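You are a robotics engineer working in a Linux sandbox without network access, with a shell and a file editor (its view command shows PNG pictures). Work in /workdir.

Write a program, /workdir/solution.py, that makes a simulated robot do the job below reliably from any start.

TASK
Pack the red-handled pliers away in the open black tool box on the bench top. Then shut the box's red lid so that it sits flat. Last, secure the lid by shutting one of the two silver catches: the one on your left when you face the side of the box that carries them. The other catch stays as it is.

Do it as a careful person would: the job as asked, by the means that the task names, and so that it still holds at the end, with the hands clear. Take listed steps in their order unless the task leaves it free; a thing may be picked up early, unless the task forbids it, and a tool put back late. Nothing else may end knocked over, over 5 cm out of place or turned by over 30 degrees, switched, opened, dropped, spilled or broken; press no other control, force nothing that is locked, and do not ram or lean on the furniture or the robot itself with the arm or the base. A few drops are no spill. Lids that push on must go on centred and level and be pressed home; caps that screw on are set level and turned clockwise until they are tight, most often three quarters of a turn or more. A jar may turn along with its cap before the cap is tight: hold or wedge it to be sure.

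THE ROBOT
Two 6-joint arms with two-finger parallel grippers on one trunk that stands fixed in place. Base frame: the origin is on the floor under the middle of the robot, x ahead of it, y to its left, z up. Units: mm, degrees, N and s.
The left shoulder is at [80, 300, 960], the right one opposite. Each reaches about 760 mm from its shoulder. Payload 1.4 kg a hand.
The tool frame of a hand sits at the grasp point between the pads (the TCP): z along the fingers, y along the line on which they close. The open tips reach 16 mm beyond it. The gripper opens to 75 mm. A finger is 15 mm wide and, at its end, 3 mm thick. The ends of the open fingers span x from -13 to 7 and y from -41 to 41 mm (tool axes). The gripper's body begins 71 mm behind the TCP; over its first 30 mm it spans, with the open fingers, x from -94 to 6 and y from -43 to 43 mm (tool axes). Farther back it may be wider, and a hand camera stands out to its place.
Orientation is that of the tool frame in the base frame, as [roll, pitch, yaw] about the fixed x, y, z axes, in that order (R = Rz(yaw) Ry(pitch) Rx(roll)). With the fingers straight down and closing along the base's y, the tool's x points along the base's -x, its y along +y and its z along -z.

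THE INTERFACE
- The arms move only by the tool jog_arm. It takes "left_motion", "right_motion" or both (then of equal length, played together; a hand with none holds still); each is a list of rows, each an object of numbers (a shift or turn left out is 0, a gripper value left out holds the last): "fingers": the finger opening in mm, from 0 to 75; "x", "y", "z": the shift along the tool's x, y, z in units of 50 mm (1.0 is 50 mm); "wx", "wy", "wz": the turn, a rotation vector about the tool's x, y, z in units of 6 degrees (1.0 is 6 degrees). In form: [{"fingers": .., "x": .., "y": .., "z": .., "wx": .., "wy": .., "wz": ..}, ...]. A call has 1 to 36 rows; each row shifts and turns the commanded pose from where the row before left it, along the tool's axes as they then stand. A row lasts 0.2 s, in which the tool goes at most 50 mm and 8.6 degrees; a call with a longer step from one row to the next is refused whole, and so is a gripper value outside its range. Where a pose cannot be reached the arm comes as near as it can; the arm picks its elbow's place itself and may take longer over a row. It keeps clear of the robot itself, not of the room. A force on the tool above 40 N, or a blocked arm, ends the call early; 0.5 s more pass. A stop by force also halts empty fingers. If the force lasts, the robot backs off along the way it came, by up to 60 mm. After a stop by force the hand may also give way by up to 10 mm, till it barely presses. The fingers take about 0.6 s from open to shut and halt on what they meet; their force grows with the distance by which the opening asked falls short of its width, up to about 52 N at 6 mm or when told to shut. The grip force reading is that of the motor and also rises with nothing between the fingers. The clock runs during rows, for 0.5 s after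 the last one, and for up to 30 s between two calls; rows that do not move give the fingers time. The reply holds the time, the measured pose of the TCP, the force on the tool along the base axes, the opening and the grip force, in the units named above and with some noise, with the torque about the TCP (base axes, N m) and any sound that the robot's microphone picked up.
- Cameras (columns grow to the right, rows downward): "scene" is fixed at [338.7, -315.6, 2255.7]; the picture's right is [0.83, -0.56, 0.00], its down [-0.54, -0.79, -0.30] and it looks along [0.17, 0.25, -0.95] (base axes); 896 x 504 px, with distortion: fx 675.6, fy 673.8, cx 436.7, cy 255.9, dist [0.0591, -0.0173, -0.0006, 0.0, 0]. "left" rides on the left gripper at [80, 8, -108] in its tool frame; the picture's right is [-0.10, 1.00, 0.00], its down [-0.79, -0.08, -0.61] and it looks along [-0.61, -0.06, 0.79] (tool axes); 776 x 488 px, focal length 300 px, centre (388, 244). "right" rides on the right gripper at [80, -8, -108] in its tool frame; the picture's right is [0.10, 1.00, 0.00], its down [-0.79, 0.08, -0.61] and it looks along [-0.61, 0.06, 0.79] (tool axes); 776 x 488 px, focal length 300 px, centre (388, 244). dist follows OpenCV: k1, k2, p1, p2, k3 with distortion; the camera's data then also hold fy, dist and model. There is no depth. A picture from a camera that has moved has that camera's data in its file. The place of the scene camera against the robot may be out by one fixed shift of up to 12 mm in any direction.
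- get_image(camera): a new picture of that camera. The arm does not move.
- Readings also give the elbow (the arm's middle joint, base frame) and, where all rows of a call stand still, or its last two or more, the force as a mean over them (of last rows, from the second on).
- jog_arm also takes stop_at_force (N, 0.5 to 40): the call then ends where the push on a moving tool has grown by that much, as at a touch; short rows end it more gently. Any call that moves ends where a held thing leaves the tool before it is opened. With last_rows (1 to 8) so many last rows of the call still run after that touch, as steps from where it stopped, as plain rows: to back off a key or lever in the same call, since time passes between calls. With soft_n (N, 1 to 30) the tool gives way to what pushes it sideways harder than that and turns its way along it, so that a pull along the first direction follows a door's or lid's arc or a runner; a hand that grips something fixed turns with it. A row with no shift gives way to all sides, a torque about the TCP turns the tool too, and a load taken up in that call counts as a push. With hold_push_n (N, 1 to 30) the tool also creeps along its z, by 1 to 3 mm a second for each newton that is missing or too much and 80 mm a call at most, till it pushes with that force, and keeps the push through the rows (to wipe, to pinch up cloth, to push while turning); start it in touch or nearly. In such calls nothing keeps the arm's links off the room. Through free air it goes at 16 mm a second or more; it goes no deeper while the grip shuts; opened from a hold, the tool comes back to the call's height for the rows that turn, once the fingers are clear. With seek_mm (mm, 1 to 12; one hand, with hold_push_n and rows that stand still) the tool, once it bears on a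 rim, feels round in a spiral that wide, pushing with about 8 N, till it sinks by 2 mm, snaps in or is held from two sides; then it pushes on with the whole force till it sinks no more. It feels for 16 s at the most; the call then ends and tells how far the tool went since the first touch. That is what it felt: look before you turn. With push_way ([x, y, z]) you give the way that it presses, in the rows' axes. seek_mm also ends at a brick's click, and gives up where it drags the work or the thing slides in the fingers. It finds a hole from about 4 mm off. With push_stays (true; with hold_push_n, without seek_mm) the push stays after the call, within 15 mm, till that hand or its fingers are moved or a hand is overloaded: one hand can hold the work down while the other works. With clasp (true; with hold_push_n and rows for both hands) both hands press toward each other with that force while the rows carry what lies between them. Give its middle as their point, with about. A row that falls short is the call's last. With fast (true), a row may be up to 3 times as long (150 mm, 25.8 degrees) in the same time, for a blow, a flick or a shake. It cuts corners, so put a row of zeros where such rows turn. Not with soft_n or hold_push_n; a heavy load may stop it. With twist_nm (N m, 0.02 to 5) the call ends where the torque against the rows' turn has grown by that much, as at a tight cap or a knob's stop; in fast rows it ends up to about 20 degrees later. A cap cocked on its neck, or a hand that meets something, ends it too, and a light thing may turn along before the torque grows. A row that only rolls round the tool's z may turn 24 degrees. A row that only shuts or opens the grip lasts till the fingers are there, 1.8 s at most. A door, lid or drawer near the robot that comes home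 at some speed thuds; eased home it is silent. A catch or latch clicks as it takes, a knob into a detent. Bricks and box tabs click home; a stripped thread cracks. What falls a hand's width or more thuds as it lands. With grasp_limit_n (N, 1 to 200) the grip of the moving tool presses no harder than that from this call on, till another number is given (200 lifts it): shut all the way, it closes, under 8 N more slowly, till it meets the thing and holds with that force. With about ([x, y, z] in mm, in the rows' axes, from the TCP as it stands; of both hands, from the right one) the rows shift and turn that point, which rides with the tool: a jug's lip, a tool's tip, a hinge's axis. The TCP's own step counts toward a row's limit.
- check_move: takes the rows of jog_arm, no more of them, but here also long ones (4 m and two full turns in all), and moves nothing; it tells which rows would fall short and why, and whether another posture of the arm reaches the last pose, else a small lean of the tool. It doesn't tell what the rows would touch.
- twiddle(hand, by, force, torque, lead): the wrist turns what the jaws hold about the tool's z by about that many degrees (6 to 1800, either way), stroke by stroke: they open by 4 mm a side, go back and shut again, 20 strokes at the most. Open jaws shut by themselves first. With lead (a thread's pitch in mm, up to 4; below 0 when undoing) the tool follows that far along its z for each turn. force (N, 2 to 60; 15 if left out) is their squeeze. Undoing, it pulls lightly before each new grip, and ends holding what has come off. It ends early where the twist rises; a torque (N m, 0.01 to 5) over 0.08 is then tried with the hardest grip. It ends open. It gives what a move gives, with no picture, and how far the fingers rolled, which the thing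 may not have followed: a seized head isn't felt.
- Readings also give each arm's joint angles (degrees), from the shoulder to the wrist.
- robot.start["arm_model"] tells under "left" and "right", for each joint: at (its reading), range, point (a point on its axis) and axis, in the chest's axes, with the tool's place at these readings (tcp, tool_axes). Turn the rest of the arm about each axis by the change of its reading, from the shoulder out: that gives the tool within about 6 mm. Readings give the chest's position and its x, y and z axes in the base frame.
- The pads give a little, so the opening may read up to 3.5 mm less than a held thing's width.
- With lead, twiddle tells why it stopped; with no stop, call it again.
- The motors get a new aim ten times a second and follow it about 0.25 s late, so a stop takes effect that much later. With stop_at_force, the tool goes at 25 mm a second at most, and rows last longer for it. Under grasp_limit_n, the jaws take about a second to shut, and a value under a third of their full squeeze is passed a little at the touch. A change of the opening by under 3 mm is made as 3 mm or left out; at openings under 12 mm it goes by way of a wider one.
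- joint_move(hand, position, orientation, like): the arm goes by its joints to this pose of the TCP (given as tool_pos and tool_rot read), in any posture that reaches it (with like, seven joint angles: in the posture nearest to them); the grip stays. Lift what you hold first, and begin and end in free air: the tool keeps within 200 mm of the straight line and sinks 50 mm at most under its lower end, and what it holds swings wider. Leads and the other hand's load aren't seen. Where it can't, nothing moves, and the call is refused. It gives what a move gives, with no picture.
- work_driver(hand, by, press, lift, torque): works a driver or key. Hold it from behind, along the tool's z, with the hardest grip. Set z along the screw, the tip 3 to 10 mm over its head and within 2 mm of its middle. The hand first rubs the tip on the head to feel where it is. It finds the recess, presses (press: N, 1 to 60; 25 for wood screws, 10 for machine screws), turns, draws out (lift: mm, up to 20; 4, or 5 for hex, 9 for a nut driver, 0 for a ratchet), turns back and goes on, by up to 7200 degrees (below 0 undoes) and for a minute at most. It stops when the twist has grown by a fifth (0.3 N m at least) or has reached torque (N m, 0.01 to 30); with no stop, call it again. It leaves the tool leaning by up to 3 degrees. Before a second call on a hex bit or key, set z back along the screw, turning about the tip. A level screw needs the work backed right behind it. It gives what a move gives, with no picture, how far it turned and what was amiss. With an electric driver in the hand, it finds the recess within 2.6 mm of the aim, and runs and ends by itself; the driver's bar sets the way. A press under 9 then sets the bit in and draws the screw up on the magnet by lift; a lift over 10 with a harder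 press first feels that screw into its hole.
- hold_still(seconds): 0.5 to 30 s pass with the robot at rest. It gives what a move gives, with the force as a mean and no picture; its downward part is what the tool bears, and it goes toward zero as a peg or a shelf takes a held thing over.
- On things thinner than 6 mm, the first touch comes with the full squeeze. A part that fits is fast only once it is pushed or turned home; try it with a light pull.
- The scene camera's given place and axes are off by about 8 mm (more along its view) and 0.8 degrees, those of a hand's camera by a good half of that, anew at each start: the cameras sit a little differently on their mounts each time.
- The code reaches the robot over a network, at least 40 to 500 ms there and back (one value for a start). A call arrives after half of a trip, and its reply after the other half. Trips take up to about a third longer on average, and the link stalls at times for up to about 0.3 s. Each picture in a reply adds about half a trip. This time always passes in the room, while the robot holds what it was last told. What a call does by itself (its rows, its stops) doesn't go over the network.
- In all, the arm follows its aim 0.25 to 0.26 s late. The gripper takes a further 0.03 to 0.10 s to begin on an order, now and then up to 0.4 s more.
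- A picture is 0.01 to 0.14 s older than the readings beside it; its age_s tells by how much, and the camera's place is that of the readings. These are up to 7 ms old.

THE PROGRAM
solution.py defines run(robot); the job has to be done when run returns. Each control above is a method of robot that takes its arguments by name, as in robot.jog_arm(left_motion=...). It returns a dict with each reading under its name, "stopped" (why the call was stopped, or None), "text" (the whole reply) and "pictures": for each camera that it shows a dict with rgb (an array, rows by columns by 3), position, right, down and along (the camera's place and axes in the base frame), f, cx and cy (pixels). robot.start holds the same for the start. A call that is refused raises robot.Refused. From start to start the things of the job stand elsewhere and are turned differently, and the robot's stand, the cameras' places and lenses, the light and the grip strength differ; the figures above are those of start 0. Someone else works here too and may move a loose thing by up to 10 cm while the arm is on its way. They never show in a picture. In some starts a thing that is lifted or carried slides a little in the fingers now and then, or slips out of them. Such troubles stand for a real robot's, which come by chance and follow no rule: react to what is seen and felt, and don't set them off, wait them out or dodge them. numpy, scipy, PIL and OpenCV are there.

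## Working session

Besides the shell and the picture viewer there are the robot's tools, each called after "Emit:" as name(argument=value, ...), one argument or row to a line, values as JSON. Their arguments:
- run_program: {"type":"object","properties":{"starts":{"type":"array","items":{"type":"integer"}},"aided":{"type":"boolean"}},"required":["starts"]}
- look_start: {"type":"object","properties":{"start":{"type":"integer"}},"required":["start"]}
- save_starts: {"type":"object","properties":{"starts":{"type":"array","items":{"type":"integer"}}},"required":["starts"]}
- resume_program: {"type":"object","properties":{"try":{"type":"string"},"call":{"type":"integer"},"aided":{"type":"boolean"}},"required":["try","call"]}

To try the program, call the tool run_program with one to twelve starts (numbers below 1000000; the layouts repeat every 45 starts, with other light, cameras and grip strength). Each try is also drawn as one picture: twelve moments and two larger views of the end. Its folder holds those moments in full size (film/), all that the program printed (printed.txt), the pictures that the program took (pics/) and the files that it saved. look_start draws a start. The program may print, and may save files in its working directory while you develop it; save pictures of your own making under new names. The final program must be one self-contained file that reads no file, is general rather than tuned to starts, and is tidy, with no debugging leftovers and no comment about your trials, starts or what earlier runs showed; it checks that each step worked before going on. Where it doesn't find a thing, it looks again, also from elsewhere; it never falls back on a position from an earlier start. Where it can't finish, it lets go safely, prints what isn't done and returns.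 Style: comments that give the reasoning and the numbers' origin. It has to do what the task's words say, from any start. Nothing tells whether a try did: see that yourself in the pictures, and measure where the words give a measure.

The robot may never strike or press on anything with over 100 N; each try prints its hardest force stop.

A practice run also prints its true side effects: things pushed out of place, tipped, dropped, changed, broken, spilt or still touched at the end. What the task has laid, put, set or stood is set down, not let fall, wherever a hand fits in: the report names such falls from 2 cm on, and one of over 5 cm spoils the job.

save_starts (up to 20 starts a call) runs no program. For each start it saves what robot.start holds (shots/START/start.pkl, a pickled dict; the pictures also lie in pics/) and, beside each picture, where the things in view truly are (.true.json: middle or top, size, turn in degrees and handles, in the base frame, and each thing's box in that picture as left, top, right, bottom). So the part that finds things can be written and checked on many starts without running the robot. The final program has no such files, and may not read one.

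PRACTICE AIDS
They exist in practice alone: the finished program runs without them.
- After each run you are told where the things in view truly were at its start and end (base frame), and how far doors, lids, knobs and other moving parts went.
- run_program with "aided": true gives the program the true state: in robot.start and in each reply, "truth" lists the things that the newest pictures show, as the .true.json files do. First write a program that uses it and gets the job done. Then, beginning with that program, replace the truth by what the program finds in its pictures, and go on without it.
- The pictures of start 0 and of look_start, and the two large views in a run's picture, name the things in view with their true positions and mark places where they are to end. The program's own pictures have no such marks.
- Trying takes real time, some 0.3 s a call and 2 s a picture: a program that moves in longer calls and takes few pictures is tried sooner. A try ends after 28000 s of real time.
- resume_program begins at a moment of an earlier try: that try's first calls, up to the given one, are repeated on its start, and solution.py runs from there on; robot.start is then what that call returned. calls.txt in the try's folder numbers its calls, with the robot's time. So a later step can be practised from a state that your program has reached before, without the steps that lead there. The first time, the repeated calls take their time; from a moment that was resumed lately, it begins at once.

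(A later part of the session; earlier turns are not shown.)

```bash
cd /workdir && ls -la src dev && cat build.sh && cat src/1_geom.py
```

```text
dev:
total 152240
drwxr-xr-x 2 agent agent      4096 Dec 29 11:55 .
drwxr-xr-x 8 agent agent      4096 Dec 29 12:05 ..
-rw-r--r-- 1 agent agent  27268993 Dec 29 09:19 C.pkl
-rw-r--r-- 1 agent agent 128349425 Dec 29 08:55 V.pkl
-rw-r--r-- 1 agent agent      1875 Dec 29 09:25 base.py
-rw-r--r-- 1 agent agent      3326 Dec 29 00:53 coll.py
-rw-r--r-- 1 agent agent       195 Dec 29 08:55 dog.py
-rw-r--r-- 1 agent agent      1189 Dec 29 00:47 e1.py
-rw-r--r-- 1 agent agent      1517 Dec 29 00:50 e2.py
-rw-r--r-- 1 agent agent      1380 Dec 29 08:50 e3.py
-rw-r--r-- 1 agent agent      3106 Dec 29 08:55 explib.py
-rw-r--r-- 1 agent agent       342 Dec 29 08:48 fake.py
-rw-r--r-- 1 agent agent     18390 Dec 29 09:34 fit.pkl
-rw-r--r-- 1 agent agent      5555 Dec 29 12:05 hooks.py
-rw-r--r-- 1 agent agent       807 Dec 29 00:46 k0.py
-rw-r--r-- 1 agent agent      2467 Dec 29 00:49 kin.py
-rw-r--r-- 1 agent agent       614 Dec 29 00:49 mont.py
-rw-r--r-- 1 agent agent      2034 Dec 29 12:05 sim.py
-rw-r--r-- 1 agent agent       468 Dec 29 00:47 t1.py
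-rw-r--r-- 1 agent agent      1651 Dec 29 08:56 t10.py
-rw-r--r-- 1 agent agent      1504 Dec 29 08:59 t11.py
-rw-r--r-- 1 agent agent       915 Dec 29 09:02 t12.py
-rw-r--r-- 1 agent agent      1088 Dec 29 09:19 t13.py
-rw-r--r-- 1 agent agent       485 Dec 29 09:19 t14.py
-rw-r--r-- 1 agent agent       728 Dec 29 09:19 t15.py
-rw-r--r-- 1 agent agent      2404 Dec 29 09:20 t16.py
-rw-r--r-- 1 agent agent       323 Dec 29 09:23 t17.py
-rw-r--r-- 1 agent agent       633 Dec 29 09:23 t18.py
-rw-r--r-- 1 agent agent       530 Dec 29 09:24 t19.py
-rw-r--r-- 1 agent agent       799 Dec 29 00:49 t2.py
-rw-r--r-- 1 agent agent       331 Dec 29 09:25 t20.py
-rw-r--r-- 1 agent agent      1047 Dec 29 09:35 t21.py
-rw-r--r-- 1 agent agent      5053 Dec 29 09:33 t22.py
-rw-r--r-- 1 agent agent      5436 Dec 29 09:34 t23.py
-rw-r--r-- 1 agent agent       412 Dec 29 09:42 t24.py
-rw-r--r-- 1 agent agent       488 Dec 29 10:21 t25.py
-rw-r--r-- 1 agent agent       826 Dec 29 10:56 t26.py
-rw-r--r-- 1 agent agent       592 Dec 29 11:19 t27.py
-rw-r--r-- 1 agent agent      1589 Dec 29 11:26 t28.py
-rw-r--r-- 1 agent agent      1219 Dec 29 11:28 t29.py
-rw-r--r-- 1 agent agent       599 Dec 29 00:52 t3.py
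-rw-r--r-- 1 agent agent       820 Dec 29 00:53 t4.py
-rw-r--r-- 1 agent agent       792 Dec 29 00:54 t5.py
-rw-r--r-- 1 agent agent       910 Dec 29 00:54 t6.py
-rw-r--r-- 1 agent agent       818 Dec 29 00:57 t7.py
-rw-r--r-- 1 agent agent      1014 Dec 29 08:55 t8.py
-rw-r--r-- 1 agent agent      1536 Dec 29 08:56 t9.py
-rw-r--r-- 1 agent agent      4710 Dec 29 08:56 vis.py
-rw-r--r-- 1 agent agent      1508 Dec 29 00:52 viz.py
-rw-r--r-- 1 agent agent       407 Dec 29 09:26 x1.py
-rw-r--r-- 1 agent agent       270 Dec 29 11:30 x10.py
-rw-r--r-- 1 agent agent       935 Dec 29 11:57 x11.py
-rw-r--r-- 1 agent agent      1672 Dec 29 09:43 x2.py
-rw-r--r-- 1 agent agent      1415 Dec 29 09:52 x3.py
-rw-r--r-- 1 agent agent       605 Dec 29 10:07 x4.py
-rw-r--r-- 1 agent agent      2267 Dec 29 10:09 x5.py
-rw-r--r-- 1 agent agent      2840 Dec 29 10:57 x6.py
-rw-r--r-- 1 agent agent      1143 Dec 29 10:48 x7.py
-rw-r--r-- 1 agent agent      1190 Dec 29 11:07 x8.py
-rw-r--r-- 1 agent agent      1703 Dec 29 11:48 x9.py

src:
total 76
drwxr-xr-x 2 agent agent  4096 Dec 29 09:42 .
drwxr-xr-x 8 agent agent  4096 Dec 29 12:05 ..
-rw-r--r-- 1 agent agent 11557 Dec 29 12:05 1_geom.py
-rw-r--r-- 1 agent agent 13171 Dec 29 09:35 2_vision.py
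-rw-r--r-- 1 agent agent 10426 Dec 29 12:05 3_rig.py
-rw-r--r-- 1 agent agent  4393 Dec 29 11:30 4_sight.py
-rw-r--r-- 1 agent agent  6229 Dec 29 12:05 5_moves.py
-rw-r--r-- 1 agent agent  8760 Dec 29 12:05 7_lid.py
#!/bin/bash
# ./build.sh -> final solution.py ; ./build.sh dev [script] [state.pkl] -> with dev hooks
cd /workdir
cat src/*.py > solution.py
if [ "$1" = dev ]; then cat dev/hooks.py $2 >> solution.py; fi
if [ -n "$3" ]; then echo "_STATE='$(base64 -w0 $3)'" >> solution.py; fi
python3 -m py_compile solution.py && rm -rf __pycache__ && wc -l solution.py
import cv2
import numpy as np
from scipy import ndimage
from scipy.spatial.transform import Rotation


class Trouble(Exception):
    """A step cannot be finished; the text says what is wrong."""


# ---------------------------------------------------------------- geometry
# Poses are 4 x 4 matrices in mm, angles are degrees. All of these helpers take
# stacks of values, so that a planner can judge thousands of poses at once.

def shift(x=0.0, y=0.0, z=0.0):
    xyz = np.stack(np.broadcast_arrays(x, y, z), -1)
    pose = np.tile(np.eye(4), xyz.shape[:-1] + (1, 1))
    pose[..., :3, 3] = xyz
    return pose


def turn(axis, degrees):
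    angle = np.radians(degrees)
    j, k = {'x': (1, 2), 'y': (2, 0), 'z': (0, 1)}[axis]
    pose = np.tile(np.eye(4), np.shape(angle) + (1, 1))
    pose[..., j, j] = pose[..., k, k] = np.cos(angle)
    pose[..., k, j], pose[..., j, k] = np.sin(angle), -np.sin(angle)
    return pose


def displacement(d):
    """The pose for six numbers: a shift and a rotation vector."""
    d = np.asarray(d, float)
    pose = shift(d[..., 0], d[..., 1], d[..., 2])
    rotation = Rotation.from_rotvec(d[..., 3:].reshape(-1, 3), degrees=True)
    pose[..., :3, :3] = rotation.as_matrix().reshape(d.shape[:-1] + (3, 3))
    return pose


def difference(a, b):
    """The displacement that leads from pose a to pose b, in a's axes."""
    step = inverse(a) @ b
    return np.concatenate([step[..., :3, 3], Rotation.from_matrix(step[..., :3, :3]).as_rotvec(degrees=True)], -1)


def inverse(pose):
    return np.linalg.inv(pose)


def carry(pose, points):
    """Points (n x 3) of a frame, as seen from outside that frame."""
    return np.asarray(points) @ np.swapaxes(pose[..., :3, :3], -1, -2) + pose[..., None, :3, 3]


def length(v):
    return np.linalg.norm(v, axis=-1)


def unit(v):
    return v / (length(v)[..., None] + 1e-9)


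def least(*values):
    return np.min(np.broadcast_arrays(*values), axis=0)


def slopes(function, x, step=0.05):
    """Numerical derivatives of a function, one for each entry of x, in the last axis."""
    base = function(x)
    return np.stack([(function(x + e) - base) / step for e in np.eye(len(x)) * step], -1)


def maximise(score, low, high, count=250, rounds=10):
    """Search a box of parameters: sample it, then resample ever closer round the best."""
    rng = np.random.default_rng(0)
    low, high = np.array(low, float), np.array(high, float)
    x = np.vstack([(low + high) / 2, rng.uniform(low, high, (count * 5, len(low)))])
    value = np.concatenate([score(part) for part in np.array_split(x, 5)])
    for i in range(rounds):
        best = np.argsort(-value)[:16]
        spread = 0.12 * 0.7 ** i * (high - low) * rng.normal(size=(count, len(low)))
        new = np.clip(x[rng.choice(best, count)] + spread, low, high)
        x, value = np.vstack([x[best], new]), np.concatenate([value[best], score(new)])
    return x[value.argmax()], value.max()


# ---------------------------------------------------------------- the arms
# Link lengths and joint ranges are those of robot.start["arm_model"], without
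# its idle third entry. The left arm is the mirror image of the right one.

SIDE = {'left': 1, 'right': -1}
OTHER = {'left': 'right', 'right': 'left'}
JOINT_LOW = np.array([-148, -88, 2, -88, 2, -118.0])
JOINT_HIGH = np.array([173, 118, 175, 88, 178, 118.0])
UPPER_ARM, FOREARM, FOREARM_ANGLE = 264.0, np.hypot(245, 60), np.degrees(np.arctan2(60, 245))
WRIST_TO_TCP = shift(44, 0, 166.3)
STIFFNESS = np.array([80, 80, 80, 10, 10, 10.0])    # N m/rad, from the joints' give under a known push
OPEN = 75.0
DOWN = turn('y', 180)                               # fingers down, camera toward the robot
TIP, TIP_RADIUS = shift(z=11), 5.0                  # the shut fingers' end, taken as a ball


def links(hand, q):
    """The frames of the forearm's end, the wrist and the tool for joint angles q."""
    q, s = np.moveaxis(np.asarray(q, float), -1, 0), -SIDE[hand]
    forearm = (shift(60, 300 * SIDE[hand], 960) @ turn('z', s * q[0]) @ shift(x=20) @ turn('y', q[1])
               @ shift(z=UPPER_ARM) @ turn('y', q[2] - 90) @ shift(245, 0, 60))
    wrist = forearm @ turn('y', q[3] + 90) @ shift(z=74)
    return forearm, wrist, wrist @ turn('x', s * (q[4] - 90)) @ turn('z', s * q[5]) @ WRIST_TO_TCP


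def tool_pose(hand, q):
    return links(hand, q)[2]


def joints(hand, tool):
    """Joint angles for a tool pose, and the room left to the arm's limits (about mm; below 0: none)."""
    s = -SIDE[hand]
    wrist = shift(-60, -300 * SIDE[hand], -960) @ tool @ inverse(WRIST_TO_TCP)
    heading = np.degrees(np.arctan2(wrist[..., 1, 3], wrist[..., 0, 3]))
    wrist = turn('z', -heading) @ wrist
    pitch = np.arctan2(wrist[..., 0, 2], wrist[..., 2, 2])
    rest = turn('y', -np.degrees(pitch)) @ wrist
    ahead, up = wrist[..., 0, 3] - 20 - 74 * np.sin(pitch), wrist[..., 2, 3] - 74 * np.cos(pitch)
    span = np.hypot(ahead, up)
    bend = np.arccos(np.clip((span ** 2 - UPPER_ARM ** 2 - FOREARM ** 2) / (2 * UPPER_ARM * FOREARM), -1, 1))
    q2 = np.degrees(np.arctan2(ahead, up) - np.arctan2(FOREARM * np.sin(bend), UPPER_ARM + FOREARM * np.cos(bend)))
    q3 = np.degrees(bend) + FOREARM_ANGLE
    q4 = (np.degrees(pitch) - q2 - q3 + 180) % 360 - 180
    q5 = 90 + s * np.degrees(np.arctan2(-rest[..., 1, 2], rest[..., 2, 2]))
    q6 = s * np.degrees(np.arctan2(-rest[..., 0, 1], rest[..., 0, 0]))
    q = np.stack([s * heading, q2, q3, q4, q5, q6], -1)
    # The last 5 mm of stretch already leave the elbow 16 degrees of bend.
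    return q, least(4 * (UPPER_ARM + FOREARM - span), joint_room(q))


def joint_room(q):
    """A degree counts as 3 mm; 3 degrees are kept for the joints' unknown offsets."""
    return 3 * (np.minimum(q - JOINT_LOW, JOINT_HIGH - q).min(-1) - 3)


def give(hand, q, force):
    """How far beyond q the soft joints must be aimed for the TCP to push with this force."""
    here, there = tool_pose(hand, q)[..., None, :3, 3], tool_pose(hand, np.asarray(q)[..., None, :] + 0.05 * np.eye(6))[..., :3, 3]
    return np.degrees((there - here) @ force / (1000 * np.radians(0.05)) / STIFFNESS)


def hand_parts(hand, opening):
    """The hand as convex groups of balls (x, y, z, radius), from its data sheet and its side views."""
    sections = [(13, -6, 4, 4), (0, -10, 4, 6), (-15, -22, 3, 9), (-30, -40, 1, 13), (-45, -60, -2, 18), (-60, -76, -6, 24)]
    fingers = [[(x, side * (opening + thick) / 2, z, thick / 2)
                for z, back, front, thick in sections for x in np.linspace(back, front, 2 if z > -20 else 3)]
               for side in (-1, 1)]
    rail = [(x, y, -80, 14) for x in (-80, -44, -8) for y in (-36, 0, 36)]
    motors = [(-44, 0, z, 32) for z in (-112, -145, -178)] + [(-82, 0, -100, 16)]
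    camera = [(86, 8 * SIDE[hand], -116, 18)] + [(x, 6 * SIDE[hand], -115, 7) for x in (10, 35, 58)]
    return [np.array(part, float) for part in fingers + [rail, motors, camera]]


WRIST_BALLS = np.array([(-58, 0, 0, 34), (-80, 0, 0, 34), (0, 0, -74, 42), (-40, 0, -45, 28)], float)
FOREARM_BALLS = np.array([(-x, 0, 0, 36) for x in (50, 100, 150, 200, 250)], float)
# Which of an arm's balls count, where part of the hand is meant to touch something.
ALL, BEYOND_FINGERS = np.arange(56), np.arange(30, 56)
BEYOND_TIPS = np.setdiff1d(ALL, np.r_[0:6, 15:21])


def arm_parts(hand, q, opening):
    """The arm as convex groups of balls in the base frame: (centres, radii) for each group."""
    forearm, wrist, tool = links(hand, q)
    groups = [(tool, part) for part in hand_parts(hand, opening)] + [(wrist, WRIST_BALLS), (forearm, FOREARM_BALLS)]
    return [(carry(frame, part[:, :3]), part[:, 3]) for frame, part in groups]


def arm_balls(hand, q, opening):
    centres, radii = zip(*arm_parts(hand, q, opening))
    return np.concatenate(centres, -2), np.concatenate(radii)


# ---------------------------------------------------------------- the things
# Sizes were measured in calibrated pictures. The box's frame has its origin on the
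# bench under its middle, x along the box away from the robot and y toward the hinge.

BENCH = 859.0
BOX_FLOOR, RIM, LID_TOP = 3.0, 123.0, 178.0
HINGE, LID_OPEN = (106.0, RIM), 105.0
# The catches are on the -y side. Facing that side one looks along +y, with -x on one's left.
LEFT_CATCH, RIGHT_CATCH, CATCH_OPEN = -112.0, 112.0, 90.0


def lid_frame(angle):
    """Carries points of the shut lid to where they are at this opening angle."""
    return shift(0, *HINGE) @ turn('x', -angle) @ inverse(shift(0, *HINGE))


def catch_frame(x, angle):
    """Origin on the pivot; the plate runs 70 mm along z, with its outer face at y = -15."""
    return shift(x, -108, 91) @ turn('x', angle)


# The pliers' frame has x toward the head, y across the handles, and its origin at their middle.
PLIERS_HEIGHT = 8.0                                 # of that origin, when they lie flat
PLIERS_BALLS = np.array([(x, side * y, 0, 7) for x, y in ((-80, 20), (-50, 21), (-20, 19), (8, 15)) for side in (-1, 1)]
                        + [(30, 0, 0, 14), (55, 0, 0, 12), (78, 0, 0, 9)], float)


def pliers_width(x):
    return np.interp(x, [-86, -40, -10, 12, 32, 70, 86], [53, 54, 50, 44, 24, 24, 13])


# ---------------------------------------------------------------- clearance
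# An obstacle is a block: (frame, low corner, high corner).

def block_distance(points, frame, low, high):
    low, high = np.array(low, np.float32), np.array(high, np.float32)
    local = carry(inverse(frame).astype(np.float32), points)
    x, y, z = (np.abs(local[..., i] - (low[i] + high[i]) / 2) - (high[i] - low[i]) / 2 for i in range(3))
    outside = np.sqrt(np.maximum(x, 0) ** 2 + np.maximum(y, 0) ** 2 + np.maximum(z, 0) ** 2)
    return outside + np.minimum(np.maximum(np.maximum(x, y), z), 0)


def clearance(balls, blocks, which=slice(None)):
    centres, radii = balls[0][..., which, :].astype(np.float32), balls[1][which]
    return least(*[(block_distance(centres, *block) - radii).min(-1) for block in blocks])


def bench_block(layer=0):
    return [(np.eye(4), (470, -1200, 700), (1300, 1200, BENCH + layer))]


def room_blocks(box):
    """The robot's trunk and mast, and room kept free for what else stands on the bench."""
    base = np.eye(4)
    return [(base, (-150, -450, 0), (150, 450, 890)), (base, (-150, -60, 0), (40, 60, 2000)),
            (base, (870, -1200, BENCH), (1300, 1200, 1120)), (base, (380, 590, BENCH), (900, 1200, 1010)),
            (base, (470, -1200, BENCH), (900, -680, 1120)), (box, (-260, 104, 0), (400, 600, 62))]


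def body_blocks(box):
    return [(box, (-200, -104, 0), (-196, 104, RIM)), (box, (196, -104, 0), (200, 104, RIM)),
            (box, (-200, -104, 0), (200, -100, RIM)), (box, (-200, 100, 0), (200, 104, RIM))]


def lid_block(box, angle):
    return [(box @ lid_frame(angle), (-200, -104, RIM), (200, 104, LID_TOP))]


def lid_fittings(box, angle):
    """The carry bar, and the keepers and lip on the lid's free edge."""
    frame = box @ lid_frame(angle)
    return [(frame, (-76, -8, LID_TOP), (76, 8, 220)), (frame, (-132, -120, RIM), (132, -104, RIM + 16))]


def catch_block(box, x, angle=CATCH_OPEN):
    return [(box @ catch_frame(x, angle), (-18, -15, 0), (18, 1, 70))]


def arm_blocks(hand, q):
    forearm, wrist, tool = links(hand, q)
    return [(tool, (-30, -45, -30), (8, 45, 16)), (tool, (-94, -62, -100), (8, 62, -30)),
            (tool, (-76, -32, -210), (-12, 32, -100)), (tool, (0, -26, -134), (104, 26, -98)),
            (wrist, (-114, -40, -116), (42, 40, 34)), (forearm, (-290, -40, -60), (40, 40, 40))]
```

```bash
cd /workdir && cat src/3_rig.py src/4_sight.py
```

```text
# ---------------------------------------------------------------- what the robot knows
# The fingertips lie up to 20 mm from where the motors read them, and the cameras are not
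# quite where they are said to be. One Kalman filter therefore estimates, from every picture,
# the places of the things together with the joints' offsets and the cameras' errors.

BOX, PLIERS, SCENE = slice(0, 3), slice(3, 6), slice(6, 12)
OFFSETS = {'left': slice(12, 18), 'right': slice(24, 30)}
MOUNT = {'left': slice(18, 24), 'right': slice(30, 36)}
OFFSET_SPREAD = np.array([0.7, 0.8, 1.0, 2.2, 2.2, 2.2])    # adds up to the stated 2 to 6 degrees at the hand
MOUNT_SPREAD = np.array([4.5, 4.5, 7, 0.45, 0.45, 0.45])    # a good half of the scene camera's stated errors
SCENE_SPREAD = np.array([10, 10, 14, 0.7, 0.7, 0.7])
FRICTION = np.array([0.15, 0.42, 0.38, 0.42, 0.3, 0.27])    # a little under the degrees by which each joint trails


def lying(place, height):
    """The pose of a thing that lies at place = (x, y, yaw)."""
    place = np.asarray(place, float)
    return shift(place[..., 0], place[..., 1], height) @ turn('z', place[..., 2])


def box_pose(x):
    return lying(x[BOX], BENCH)


class Belief:
    def __init__(self, x, covariance):
        self.x, self.covariance = x, covariance

    def reset(self, part, value, spread):
        """A belief in which this part is known only so roughly, as after a thing was moved."""
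        x, covariance = self.x.copy(), self.covariance.copy()
        x[part] = value
        covariance[part, :] = covariance[:, part] = 0
        covariance[part, part] = np.diag(np.square(spread))
        return Belief(x, covariance)

    def loosen(self, part, spread):
        """A belief in which this part may have drifted by so much."""
        covariance = self.covariance.copy()
        covariance[part, part] += np.diag(np.square(spread))
        return Belief(self.x, covariance)

    def observe(self, view, outline, relative, slack, width, screens=()):
        """Match an outline whose pose in the camera's frame is relative(x), give or take slack (mm, degrees).

        Returns the match and the belief that follows from it."""
        expected = relative(self.x)
        slope = slopes(lambda x: difference(expected, relative(x)), self.x)
        root = np.linalg.cholesky(slope @ self.covariance @ slope.T + np.diag(np.repeat(slack, 3) ** 2))
        match = Match(view, outline, lambda d: expected @ displacement(d @ root.T), 6, width, screens)
        gain = self.covariance @ slope.T @ np.linalg.inv(root).T
        learnt = np.eye(6) - np.linalg.inv(np.eye(6) + match.information)
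        return match, Belief(self.x + gain @ match.d, self.covariance - gain @ learnt @ gain.T)


class Rig:
    """The robot, moved and read in true coordinates as far as the belief knows them."""

    def __init__(self, robot):
        self.robot, self.reading, self.clicked = robot, robot.start, False
        arm = np.r_[OFFSET_SPREAD, MOUNT_SPREAD]
        self.belief = Belief(np.zeros(36), np.diag(np.r_[np.ones(6), SCENE_SPREAD, arm, arm] ** 2))
        self.mount = {hand: inverse(self.read_pose(hand)) @ given_pose(robot.start['pictures'][hand]) for hand in SIDE}
        self.command = {hand: self.read_angles(hand) for hand in SIDE}
        self.lag = {hand: np.zeros(6) for hand in SIDE}
        self.bias = {hand: np.zeros(6) for hand in SIDE}

    def read_pose(self, hand):
        pose = shift(*self.reading[hand + '_tool_pos'])
        pose[:3, :3] = Rotation.from_euler('xyz', self.reading[hand + '_tool_rot'], degrees=True).as_matrix()
        return pose

    def read_angles(self, hand):
        """From the tool's pose, which is read more finely than the joints are."""
        return joints(hand, self.read_pose(hand))[0]

    def angles(self, hand):
        return self.read_angles(hand) + self.belief.x[OFFSETS[hand]]

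    def tool(self, hand):
        return tool_pose(hand, self.angles(hand))

    def opening(self, hand):
        return self.reading[hand + '_width']

    def picture(self, camera):
        """A new view, and the camera's pose as a function of the filter's state."""
        view = View(self.robot.get_image(camera=camera)['pictures'][camera])
        if camera == 'scene':
            def pose(x):
                return view.given @ displacement(x[SCENE])
        else:
            q = joints(camera, view.given @ inverse(self.mount[camera]))[0]

            def pose(x):
                return tool_pose(camera, q + x[OFFSETS[camera]]) @ self.mount[camera] @ displacement(x[MOUNT[camera]])
        view.pose, view.pose_for = pose(self.belief.x), pose
        for hand in SIDE:
            for centres, radii in arm_parts(hand, self.angles(hand), self.opening(hand))[:4 if hand == camera else None]:
                view.hide_balls(centres, radii, 6)
        return view

    def learn_mount(self, hand, views):
        """The fingers stand still in their camera's pictures, and stay dark where all else is bright at times."""
        view = View(self.robot.start['pictures'][hand])
        view.maps = np.min([view.maps] + [v.maps for v in views], 0)
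        match, belief = self.belief.observe(view, fingers_outline(self.opening(hand)),
                                            lambda x: inverse(self.mount[hand] @ displacement(x[MOUNT[hand]])), (0.4, 0.1), 2)
        if match.share > 0.8:
            self.belief = belief
        return match.share > 0.8

    def jog(self, motions, **options):
        """Play rows, given for each hand that moves; False if the robot stopped short."""
        self.reading = self.robot.jog_arm(**{hand + '_motion': rows for hand, rows in motions.items()}, **options)
        self.clicked = self.clicked or 'click' in self.reading['text'].partition('heard:')[2]
        for hand in SIDE:       # a stop leaves both aims where the tools have got to
            if self.reading['stopped'] or hand + ' hand out of reach' in self.reading['text']:
                self.lose_aim(hand)
        return not self.reading['stopped'] and 'out of reach' not in self.reading['text']

    def lose_aim(self, hand):
        self.command[hand], self.lag[hand], self.bias[hand] = self.read_angles(hand), np.zeros(6), np.zeros(6)

    def grip(self, hand, opening, force=200):
        self.jog({hand: [{'fingers': float(opening)}, {}, {}]}, grasp_limit_n=force)
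        return self.opening(hand)

    def aim(self, hand, commands, pace=30):
        """Lead the motors through these joint angles at so many mm a row; False if the robot stopped short."""
        commands = np.vstack([self.command[hand], np.clip(commands, JOINT_LOW, JOINT_HIGH)])
        fine = resample(commands, np.linspace(0, 1, 20 * len(commands)))
        poses = tool_pose(hand, fine)
        steps = difference(poses[:-1], poses[1:])
        cost = np.r_[0, np.cumsum(np.maximum(length(steps[:, :3]) / pace, length(steps[:, 3:]) / min(7, pace / 3)) + 1e-9)]
        count = int(cost[-1]) + 2
        marks = np.r_[0, np.linspace(0.4 / count, 1 - 0.4 / count, count), 1] * cost[-1]    # short first and last rows
        rows = rows_through(hand, resample(fine, np.interp(marks, cost, np.linspace(0, 1, len(fine))))) + [{}]
        # The offsets change a little with the posture.
        self.belief = self.belief.loosen(OFFSETS[hand], OFFSET_SPREAD * np.sqrt(cost[-1] * pace / 60000))
        for first in range(0, len(rows), 36):
            if not self.jog({hand: rows[first:first + 36]}):
                return False
        self.command[hand] = commands[-1]
        return True

    def squeeze(self, forces):
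        """Hands that already touch something push harder by these forces, and ease off again.

        It is all one call, so that the pushes rise and fall together and none outlasts it."""
        shares = np.r_[np.linspace(0, 1, 13), 1, 1, np.linspace(1, 0, 11)][:, None]
        return self.jog({hand: rows_through(hand, self.command[hand] + shares * give(hand, self.angles(hand), force))
                         for hand, force in forces.items()})

    def follow(self, hand, path, pace=30, push=None):
        """Go through these true joint angles, leading each joint by its friction; push is a force (N) at each."""
        commands, last = [], self.angles(hand)
        for q, force in zip(path, np.broadcast_to(np.zeros(3) if push is None else push, (len(path), 3))):
            self.lag[hand] = np.clip(self.lag[hand] + 3 * (q - last), -FRICTION, FRICTION)
            commands.append(q - self.belief.x[OFFSETS[hand]] + self.bias[hand] + self.lag[hand]
                            + (give(hand, q, force) if force.any() else 0))
            last = q
        return self.aim(hand, commands, pace)

    def settle(self, hand, tool, tolerance=2.0):
        """In free air, work off what the soft joints are short of the place they were last sent to."""
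        for _ in range(4):
            miss = tool[:3, 3] - self.tool(hand)[:3, 3]
            if length(miss) < tolerance:
                break
            # The elbow sticks and then jumps by a degree, so the other joints do most of it.
            slope = slopes(lambda q: tool_pose(hand, q)[:3, 3], self.angles(hand))
            shares = slope.T * np.array([1, 1, 0.4, 3, 3, 0])[:, None]
            step = 0.9 * shares @ np.linalg.solve(slope @ shares + np.eye(3), miss)
            lag = np.clip(self.lag[hand] + 3 * step, -FRICTION, FRICTION)
            command = self.command[hand] + step + lag - self.lag[hand]
            self.bias[hand], self.lag[hand] = self.bias[hand] + step, lag
            self.aim(hand, [command], 8)

    def line(self, hand, tool, pace=10, push=None):
        """Straight to a pose."""
        here = self.tool(hand)
        poses = here @ displacement(np.linspace(0, 1, 9)[1:, None] * difference(here, tool))
        return self.follow(hand, joints(hand, poses)[0], pace, push)

    def place(self, hand, tool, tolerance=2.0):
        """Straight to a pose in free air, and exactly."""
        self.line(hand, tool)
        self.settle(hand, tool, tolerance)


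def resample(points, shares):
    return np.stack([np.interp(shares, np.linspace(0, 1, len(points)), column) for column in points.T], -1)


def rows_through(hand, commands):
    poses = tool_pose(hand, commands)
    steps = difference(poses[:-1], poses[1:]) / (50, 50, 50, 6, 6, 6)
    return [dict(zip(('x', 'y', 'z', 'wx', 'wy', 'wz'), step.tolist())) for step in steps]


# ---------------------------------------------------------------- finding the things

class Sight(Rig):
    """Keeps track of the box and the pliers."""

    def __init__(self, robot):
        super().__init__(robot)
        self.lid, self.box_known = LID_OPEN, False

    @property
    def box(self):
        return box_pose(self.belief.x)

    @property
    def pliers(self):
        return lying(self.belief.x[PLIERS], BENCH + PLIERS_HEIGHT)

    def look(self, camera):
        """Take a picture, and bring the belief up to date by the box's outline in it."""
        view = self.picture(camera)
        tries = [self.match_box(view, self.belief)] if self.box_known else []
        if not tries or (tries[0][0].seen > 60 and tries[0][0].share < 0.55):
            # Not where it was, or not seen yet. A place elsewhere has to fit clearly better.
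            tries += [self.match_box(view, self.belief.reset(BOX, place, (25, 25, 7))) for place in self.box_guesses(view)]
        scores = [match.found * (1.3 if self.box_known and i == 0 else 1) for i, (match, _) in enumerate(tries)]
        view.has_box = False
        if tries:
            match, belief = tries[int(np.argmax(scores))]
            if match.found >= 25 and match.share >= 0.5:
                self.belief, self.box_known, view.has_box = belief, True, True
                view.pose = view.pose_for(belief.x)
        return view

    def match_box(self, view, belief, lid=None):
        return belief.observe(view, lambda eye: box_outline(eye, self.lid if lid is None else lid),
                              lambda x: inverse(view.pose_for(x)) @ box_pose(x), (1.0, 0.2), 5)

    def fit_lid(self, camera):
        """Take a picture, and settle which of these angles the lid stands at: shut, ajar or open."""
        view = self.picture(camera)
        tries = [self.match_box(view, self.belief, lid) + (lid,) for lid in (0, 6, 12, LID_OPEN)]
        match, belief, lid = max(tries, key=lambda t: t[0].found * t[0].share)
        if match.found < 40 or match.share < 0.55:
            return False
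        self.belief, self.lid = belief, lid
        return True

    def box_guesses(self, view):
        """Places to try, from the large red patches: one of them is the lid."""
        lid_middle = carry(lid_frame(self.lid), [(0, 0, RIM + 35)])[0]
        for patch in red_patches(view)[:2]:
            x, y, _ = np.median(view.on_level(patch, BENCH + lid_middle[2]), 0)
            if len(patch) > 1500 and 400 < x < 1000 and abs(y) < 560:
                for yaw in range(-54, 55, 18):
                    yield (*((x, y) - carry(turn('z', yaw), [lid_middle])[0, :2]), yaw)

    def find_pliers(self, view, inside=False):
        """Search a view for the pliers, lying on the bench or else inside the box."""
        height = BENCH + PLIERS_HEIGHT + inside * BOX_FLOOR
        screens = body_blocks(self.box) + catch_block(self.box, LEFT_CATCH) + catch_block(self.box, RIGHT_CATCH)
        lid = (self.box @ lid_frame(self.lid), (-212, -125, RIM - 12), (212, 116, LID_TOP + 12))
        for patch in red_patches(view):
            spots = view.on_level(patch, height)
            spots = spots[~behind(view.pose[:3, 3], spots, *lid)]
            if len(spots) < 0.7 * len(patch):
                continue
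            x, y, _ = middle = spots.mean(0)
            in_box = block_distance(middle[None], self.box, (-200, -104, 0), (200, 104, RIM))[0] < 0
            if in_box != inside or not (440 < x < 950 and -750 < y < 450):
                continue
            # The patch is one handle or both; its long axis gives the pliers' direction but for its sign.
            axis = np.linalg.eigh(np.cov(spots[:, :2].T))[1][:, 1]
            tries = []
            for yaw in np.degrees(np.arctan2(axis[1], axis[0])) + np.array([0, 180]):
                for aside in (-18, 18):
                    place = lying((x, y, yaw), 0) @ (35, aside, 0, 1)
                    tries.append(self.belief.reset(PLIERS, (*place[:2], yaw), (15, 15, 8)).observe(
                        view, pliers_outline, lambda s: inverse(view.pose_for(s)) @ lying(s[PLIERS], height),
                        (1.0, 0.5), 3, screens))
            match, belief = max(tries, key=lambda pair: pair[0].found)
            if match.found >= 35 and match.share > 0.6:
                self.belief = belief
                return True
        return False
```

```bash
cd /workdir && cat src/5_moves.py src/7_lid.py
```

```text
# ---------------------------------------------------------------- moving about

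def pointing(place, heading, tilt, roll=0.0):
    """A tool pose whose fingers lean from straight down toward a heading."""
    return shift(*np.moveaxis(place, -1, 0)) @ turn('z', heading) @ turn('y', -np.asarray(tilt)) @ DOWN @ turn('z', roll)


def resting(hand):
    """Drawn back from the bench, out of the other arm's way and the scene camera's."""
    return pointing(np.array([270, 340.0 * SIDE[hand], 1010]), 10 * SIDE[hand], 10)


class Mover(Sight):
    """Plans and drives collision-free moves."""

    def __init__(self, robot):
        super().__init__(robot)
        self.load = {hand: None for hand in SIDE}   # the pliers' pose in the tool's frame, while it holds them
        self.catch = CATCH_OPEN

    def box_blocks(self):
        return (body_blocks(self.box) + lid_block(self.box, self.lid) + lid_fittings(self.box, self.lid)
                + catch_block(self.box, LEFT_CATCH, self.catch) + catch_block(self.box, RIGHT_CATCH))

    def obstacles(self, hand):
        """All that a hand passes at a distance: flat things on the bench count as a 20 mm layer."""
        return (bench_block(20) + room_blocks(self.box) + self.box_blocks()
                + arm_blocks(OTHER[hand], self.angles(OTHER[hand])))

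    def balls(self, hand, q):
        centres, radii = arm_balls(hand, q, self.opening(hand))
        if self.load[hand] is None:
            return centres, radii
        held = carry(tool_pose(hand, q) @ self.load[hand], PLIERS_BALLS[:, :3])
        return np.concatenate([centres, held], -2), np.r_[radii, PLIERS_BALLS[:, 3]]

    def route(self, hand, goal, blocks):
        """A path of joint angles: straight, or bent as little as keeps 35 mm clear (less near its ends)."""
        start, t = self.angles(hand), np.linspace(0, 1, 21)[:, None]

        def path(bends):
            return start + t * (goal - start) + 3 * t * (1 - t) * ((1 - t) * bends[..., None, :6] + t * bends[..., None, 6:])

        def room(bends):
            q = path(bends)
            return least(clearance(self.balls(hand, q), blocks), 35 + joint_room(q))

        bends = np.zeros(12)
        straight = room(bends)
        wanted = least(35, straight[0] - 2 + 120 * t[:, 0], straight[-1] - 2 + 120 * t[::-1, 0])
        if (straight < wanted).any():
            reach = np.tile([50, 70, 70, 70, 50, 50], 2)
            bends, _ = maximise(lambda b: np.minimum((room(b) - wanted).min(-1), 0) - 0.06 * length(b), -reach, reach, 120, 12)
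            if (room(bends) < np.minimum(wanted - 2, 15)).any():
                raise Trouble('the %s arm has no clear way' % hand)
        return path(bends)

    def travel(self, hand, tool, pace=35, blocks=None):
        """Through free air to a pose."""
        path = self.route(hand, joints(hand, tool)[0], blocks or self.obstacles(hand))
        # In free air the tool rests within a centimetre of its aim. If not, the aim was changed by a stop.
        if length((self.read_pose(hand) - tool_pose(hand, self.command[hand]))[:3, 3]) > 20:
            self.lose_aim(hand)
        self.bias[hand] = np.zeros(6)
        return self.follow(hand, path[1:], pace)

    def park(self, hand):
        if length(self.tool(hand)[:3, 3] - resting(hand)[:3, 3]) > 40:
            self.travel(hand, resting(hand))

    def view_from(self, hand, target, eye, roll=0.0):
        """Look at a point from as near to eye as is safe, so that it shows above the fingers in the picture."""
        blocks = self.obstacles(hand)

        def score(q):
            camera = tool_pose(hand, q) @ self.mount[hand]
            sight = unit(carry(inverse(camera), [target])[..., 0, :])
            room = clearance(self.balls(hand, q), blocks)
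            return (4 * np.minimum(room - 50, 0) - length(camera[..., :3, 3] - eye)
                    - 400 * length(sight - unit(np.array([0, -0.36, 1]))) - 0.5 * np.abs(q[..., 5] - roll))

        q, _ = maximise(score, (-60, -30, 35, -70, 25, -100), (75, 90, 150, 75, 155, 100), 150)
        self.travel(hand, tool_pose(hand, q))
        return self.look(hand)

    def find_box(self):
        self.look('scene')
        for hand in SIDE:       # straight up and back is free, wherever the box is
            self.line(hand, shift(x=-20, z=110) @ self.tool(hand), 25)
        for _ in range(3):
            if self.look('scene').has_box:
                return
            for hand in SIDE:
                self.line(hand, resting(hand), 25)
                if self.look(hand).has_box:
                    return
        raise Trouble('the tool box was not found')

    def survey(self):
        """Look the scene over afresh, with both arms out of the picture."""
        for hand in SIDE:
            self.park(hand)
        self.belief = self.belief.loosen(BOX, (8, 8, 2))
        return self.look('scene')

    def calibrate(self, hand):
        """Views of the box from several sides, with the wrist turned differently, give the joints' offsets."""
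        self.grip(hand, OPEN)
        middle, side = carry(self.box, [(-40, 40, 110)])[0], SIDE[hand]
        eyes = [(340, 260 * side, 1200), (400, middle[1] + 80 * side, 1260), (480, middle[1] + 400 * side, 1180)]
        before, views = self.belief, []
        for round_ in range(3):
            views += [self.view_from(hand, middle, np.add(eye, (-40 * round_, 0, 40 * round_)), roll * (-1) ** round_)
                      for eye, roll in zip(eyes, (0, 40, -40))]
            # Go through them again, the clearest first, so that no doubtful one misleads the rest.
            self.belief = before
            mounted, left = self.learn_mount(hand, views), list(views)
            while left:
                tries = [self.match_box(view, self.belief) + (view,) for view in left]
                match, belief, view = max(tries, key=lambda t: t[0].found * t[0].share ** 3)
                if match.found < 40 or match.share < 0.6:
                    break
                self.belief = belief
                left.remove(view)
            if len(views) - len(left) >= 3 and (mounted or round_ == 2):
                return
        raise Trouble("the %s hand's camera does not find the tool box" % hand)


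# ---------------------------------------------------------------- the lid

def lid_grip(box, plan, angle):
    """The tool astride the lid's near end: one pad on its top, one under its rim, the tips 20 mm in.

    The carry bar would be out of reach when the box is turned to the right."""
    y, first, last = np.moveaxis(plan, -1, 0)
    swing = last + (first - last) * angle / LID_OPEN
    return (box @ lid_frame(angle) @ shift(-196, y, (RIM + LID_TOP) / 2)
            @ turn('z', swing) @ turn('y', 90) @ turn('z', 90))


def plan_lid(box):
    others = bench_block(20) + room_blocks(box) + catch_block(box, LEFT_CATCH)

    def score(plan):
        rooms = []
        for angle, back in [(LID_OPEN, 55), (0, 55)] + [(angle, 0) for angle in np.linspace(LID_OPEN, 0, 6)]:
            q, room = joints('left', lid_grip(box, plan, angle) @ shift(z=-back))
            balls = arm_balls('left', q, OPEN)
            rooms += [room, clearance(balls, others), clearance(balls, lid_block(box, angle) + body_blocks(box), BEYOND_FINGERS)]
        return np.minimum(least(*rooms), 35) - 0.1 * np.abs(plan[:, 1:]).sum(1) - 0.05 * np.abs(plan[:, 0] + 50)

    return maximise(score, (-65, -40, -40), (-10, 40, 40), 150)[0]


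def take_lid(arms):
    for _ in range(3):
        plan = plan_lid(arms.box)
        arms.grip('left', OPEN)
        arms.travel('left', lid_grip(arms.box, plan, LID_OPEN) @ shift(z=-55))
        arms.look('left')
        arms.place('left', lid_grip(arms.box, plan, LID_OPEN) @ shift(z=-35))
        arms.line('left', lid_grip(arms.box, plan, LID_OPEN))
        if abs(arms.grip('left', 0, 10) - (LID_TOP - RIM)) < 9:
            return plan
        arms.grip('left', OPEN)
        arms.line('left', arms.tool('left') @ shift(z=-70))
        arms.survey()
    raise Trouble('the hand got no hold on the lid')


def lower_lid(arms, plan):
    """Past 70 degrees the lid would fall, so the hand leads it down until its lower finger is just above the rim.

    A finger that was pinched between lid and rim would drag the box along as it came out."""
    arms.follow('left', joints('left', lid_grip(arms.box, plan, np.linspace(LID_OPEN, 14, 19)))[0], 12)
    for angle in (9, 12, 15):       # the lid's weight bends the hand down by about 2 degrees of these
        arms.settle('left', lid_grip(arms.box, plan, angle), 2.5)
        arms.grip('left', 60)
        arms.line('left', lid_grip(arms.box, plan, angle) @ shift(z=-45), 8)
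        if arms.grip('left', 0, 10) < 10:       # the fingers meet: they are out
            arms.lid = 0
            return
        arms.line('left', lid_grip(arms.box, plan, angle + 5), 5)       # takes the box back to its place
    arms.grip('left', OPEN)
    raise Trouble('a finger does not come out from under the lid')


def see_lid(arms):
    """Find out whether the lid is shut, ajar or open, by which outline fits a close view of the box's near end."""
    arms.belief = arms.belief.loosen(BOX, (8, 8, 2))
    for eye in ((-420, 120, 330), (-380, 260, 300), (-400, 0, 400)):
        arms.view_from('left', *carry(arms.box, [(-130, 0, 120), eye]))
        if arms.fit_lid('left'):
            return arms.lid
    raise Trouble('the lid cannot be made out')


def shut_lid(arms):
    for _ in range(2):
        lower_lid(arms, take_lid(arms))
        if see_lid(arms) != LID_OPEN:
            break
    if arms.lid != 0:
        raise Trouble('the lid does not lie flat')


# ---------------------------------------------------------------- the catch
# The catch takes some 20 N to click home, but the box slides under 7 N. So the left hand presses
# on the lid, slanting toward the catch: each of its newtons then holds about 0.65 N more.

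HOLD_WAY, MOST_HOLD, MOST_PUSH = unit(np.array([0.1, -0.38, -0.92])), 33.0, 30.0      # the robot stops at 40 N


def shut_box_blocks(box):
    return bench_block(20) + room_blocks(box) + body_blocks(box) + lid_block(box, 0)


def plan_hold(box):
    """A stiff posture with the left hand's shut fingertips on the lid, as a pose in the box's frame."""
    others, force = shut_box_blocks(box) + lid_fittings(box, 0), MOST_HOLD * box[:3, :3] @ HOLD_WAY

    def pose(plan):
        x, y, heading, tilt, roll = np.moveaxis(plan, -1, 0)
        return pointing(np.stack([x, y, 0 * x + LID_TOP], -1), heading, tilt, roll) @ shift(z=-16)

    def score(plan):
        rooms = []
        for up in (40, 0):
            q, room = joints('left', box @ shift(z=up) @ pose(plan))
            balls = arm_balls('left', q, 0)
            rooms += [room - 5, clearance(balls, others, BEYOND_FINGERS), 20 + 2 * clearance(balls, others, BEYOND_TIPS)]
        bend = give('left', q, force)
        return np.minimum(least(*rooms, 15 + joint_room(q + bend)), 20) - length(bend) - 0.1 * np.abs(plan[:, 0] - LEFT_CATCH)

    return pose(maximise(score, (-165, -40, -100, 0, -120), (-110, 50, 30, 60, 120), 200)[0])


def hold_box(arms):
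    pose = plan_hold(arms.box)
    arms.grip('left', 0)
    arms.travel('left', arms.box @ shift(z=40) @ pose)
    arms.look('left')
    arms.line('left', arms.box @ pose, 6, np.array([0, 0, -4.0]))
    arms.follow('left', [arms.angles('left')], 10, 10 * arms.box[:3, :3] @ HOLD_WAY)
    if abs((inverse(arms.box @ pose) @ arms.tool('left'))[:3, 3] @ pose[2, :3]) > 12:
        raise Trouble('the lid is not felt where it would lie if it were flat')


def lift_off(arms, hand):
    """Ease a push, then draw the fingers back along themselves."""
    arms.follow(hand, [arms.angles(hand)], 12)
    arms.line(hand, arms.tool(hand) @ shift(z=-50))


def catch_touch(box, plan, angle, depth=0.0, radius=46.0):
    """The tool with its shut fingertips on the catch's outer face, while that stands at this angle."""
    heading, tilt, roll, last_heading, last_tilt = np.moveaxis(plan, -1, 0)
    share = np.clip(angle / CATCH_OPEN, 0, 1)
    place = carry(catch_frame(LEFT_CATCH, angle), [(0, depth - 15 - TIP_RADIUS, radius)])[0]
    tip = pointing(place, last_heading + share * (heading - last_heading), last_tilt + share * (tilt - last_tilt), roll)
    return box @ tip @ inverse(TIP)


def plan_catch(box, others):
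    def score(plan):
        rooms = []
        for angle, depth, back in [(90, -20, 60), (90, -20, 0), (60, 0, 0), (30, 0, 0), (0, 0, 50), (0, 0, 0)]:
            q, room = joints('right', catch_touch(box, plan, angle, depth) @ shift(z=-back))
            balls = arm_balls('right', q, 0)
            rooms += [room, 10 + clearance(balls, others), 10 + 2 * clearance(balls, catch_block(box, LEFT_CATCH, angle), BEYOND_TIPS)]
        bend = give('right', q, MOST_PUSH * box[:3, 1])
        square_on = catch_touch(box, plan, 0)[:, :3, 2] @ box[:3, 1]
        return np.minimum(least(*rooms, 15 + joint_room(q + bend)), 25) + 40 * square_on - length(bend)

    # The camera can stand out to either side of the hand, and the two cases lie far apart.
    tries = [maximise(score, (50, 50, roll - 90, 30, 50), (100, 95, roll + 90, 100, 95), 120) for roll in (-90, 90)]
    return max(tries, key=lambda found: found[1])[0]


def raise_catch(arms, plan):
    """From below, the right fingertips swing the catch up against its keeper. Its pivot's friction keeps it there."""
    arms.grip('right', 0)
    arms.travel('right', catch_touch(arms.box, plan, CATCH_OPEN, -20) @ shift(z=-60))
    arms.look('right')
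    arms.line('right', catch_touch(arms.box, plan, CATCH_OPEN, -20))
    arms.follow('right', [joints('right', catch_touch(arms.box, plan, angle))[0] for angle in np.linspace(CATCH_OPEN, 4, 13)], 8)
    arms.catch = 0
    arms.line('right', catch_touch(arms.box, plan, 4, -14))


def press_catch(arms, plan):
    """Push on the catch's free end, harder each time, until it clicks or the box has begun to slide."""
    way, hold = arms.box[:3, 1], arms.box[:3, :3] @ HOLD_WAY
    arms.place('right', catch_touch(arms.box, plan, 4, -14, 60), 2.5)
    arms.line('right', catch_touch(arms.box, plan, 4, 0, 60), 5, 5 * way)
    start = arms.tool('right')[:3, 3]
    for push in np.arange(14, MOST_PUSH + 1, 4):
        if arms.clicked or (arms.tool('right')[:3, 3] - start) @ way > 12:
            break
        if not arms.squeeze({'left': (min(1.4 * push, MOST_HOLD) - 10) * hold, 'right': (push - 5) * way}):
            break
    lift_off(arms, 'right')


def shut_catch(arms):
    for _ in range(2):
        hold_box(arms)
        others = shut_box_blocks(arms.box) + catch_block(arms.box, RIGHT_CATCH) + arm_blocks('left', arms.angles('left'))
        plan = plan_catch(arms.box, others)
        raise_catch(arms, plan)
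        press_catch(arms, plan)
        lift_off(arms, 'left')
        arms.park('right')
        if arms.clicked:
            return
        see_lid(arms)
    raise Trouble('the catch did not click home')
```

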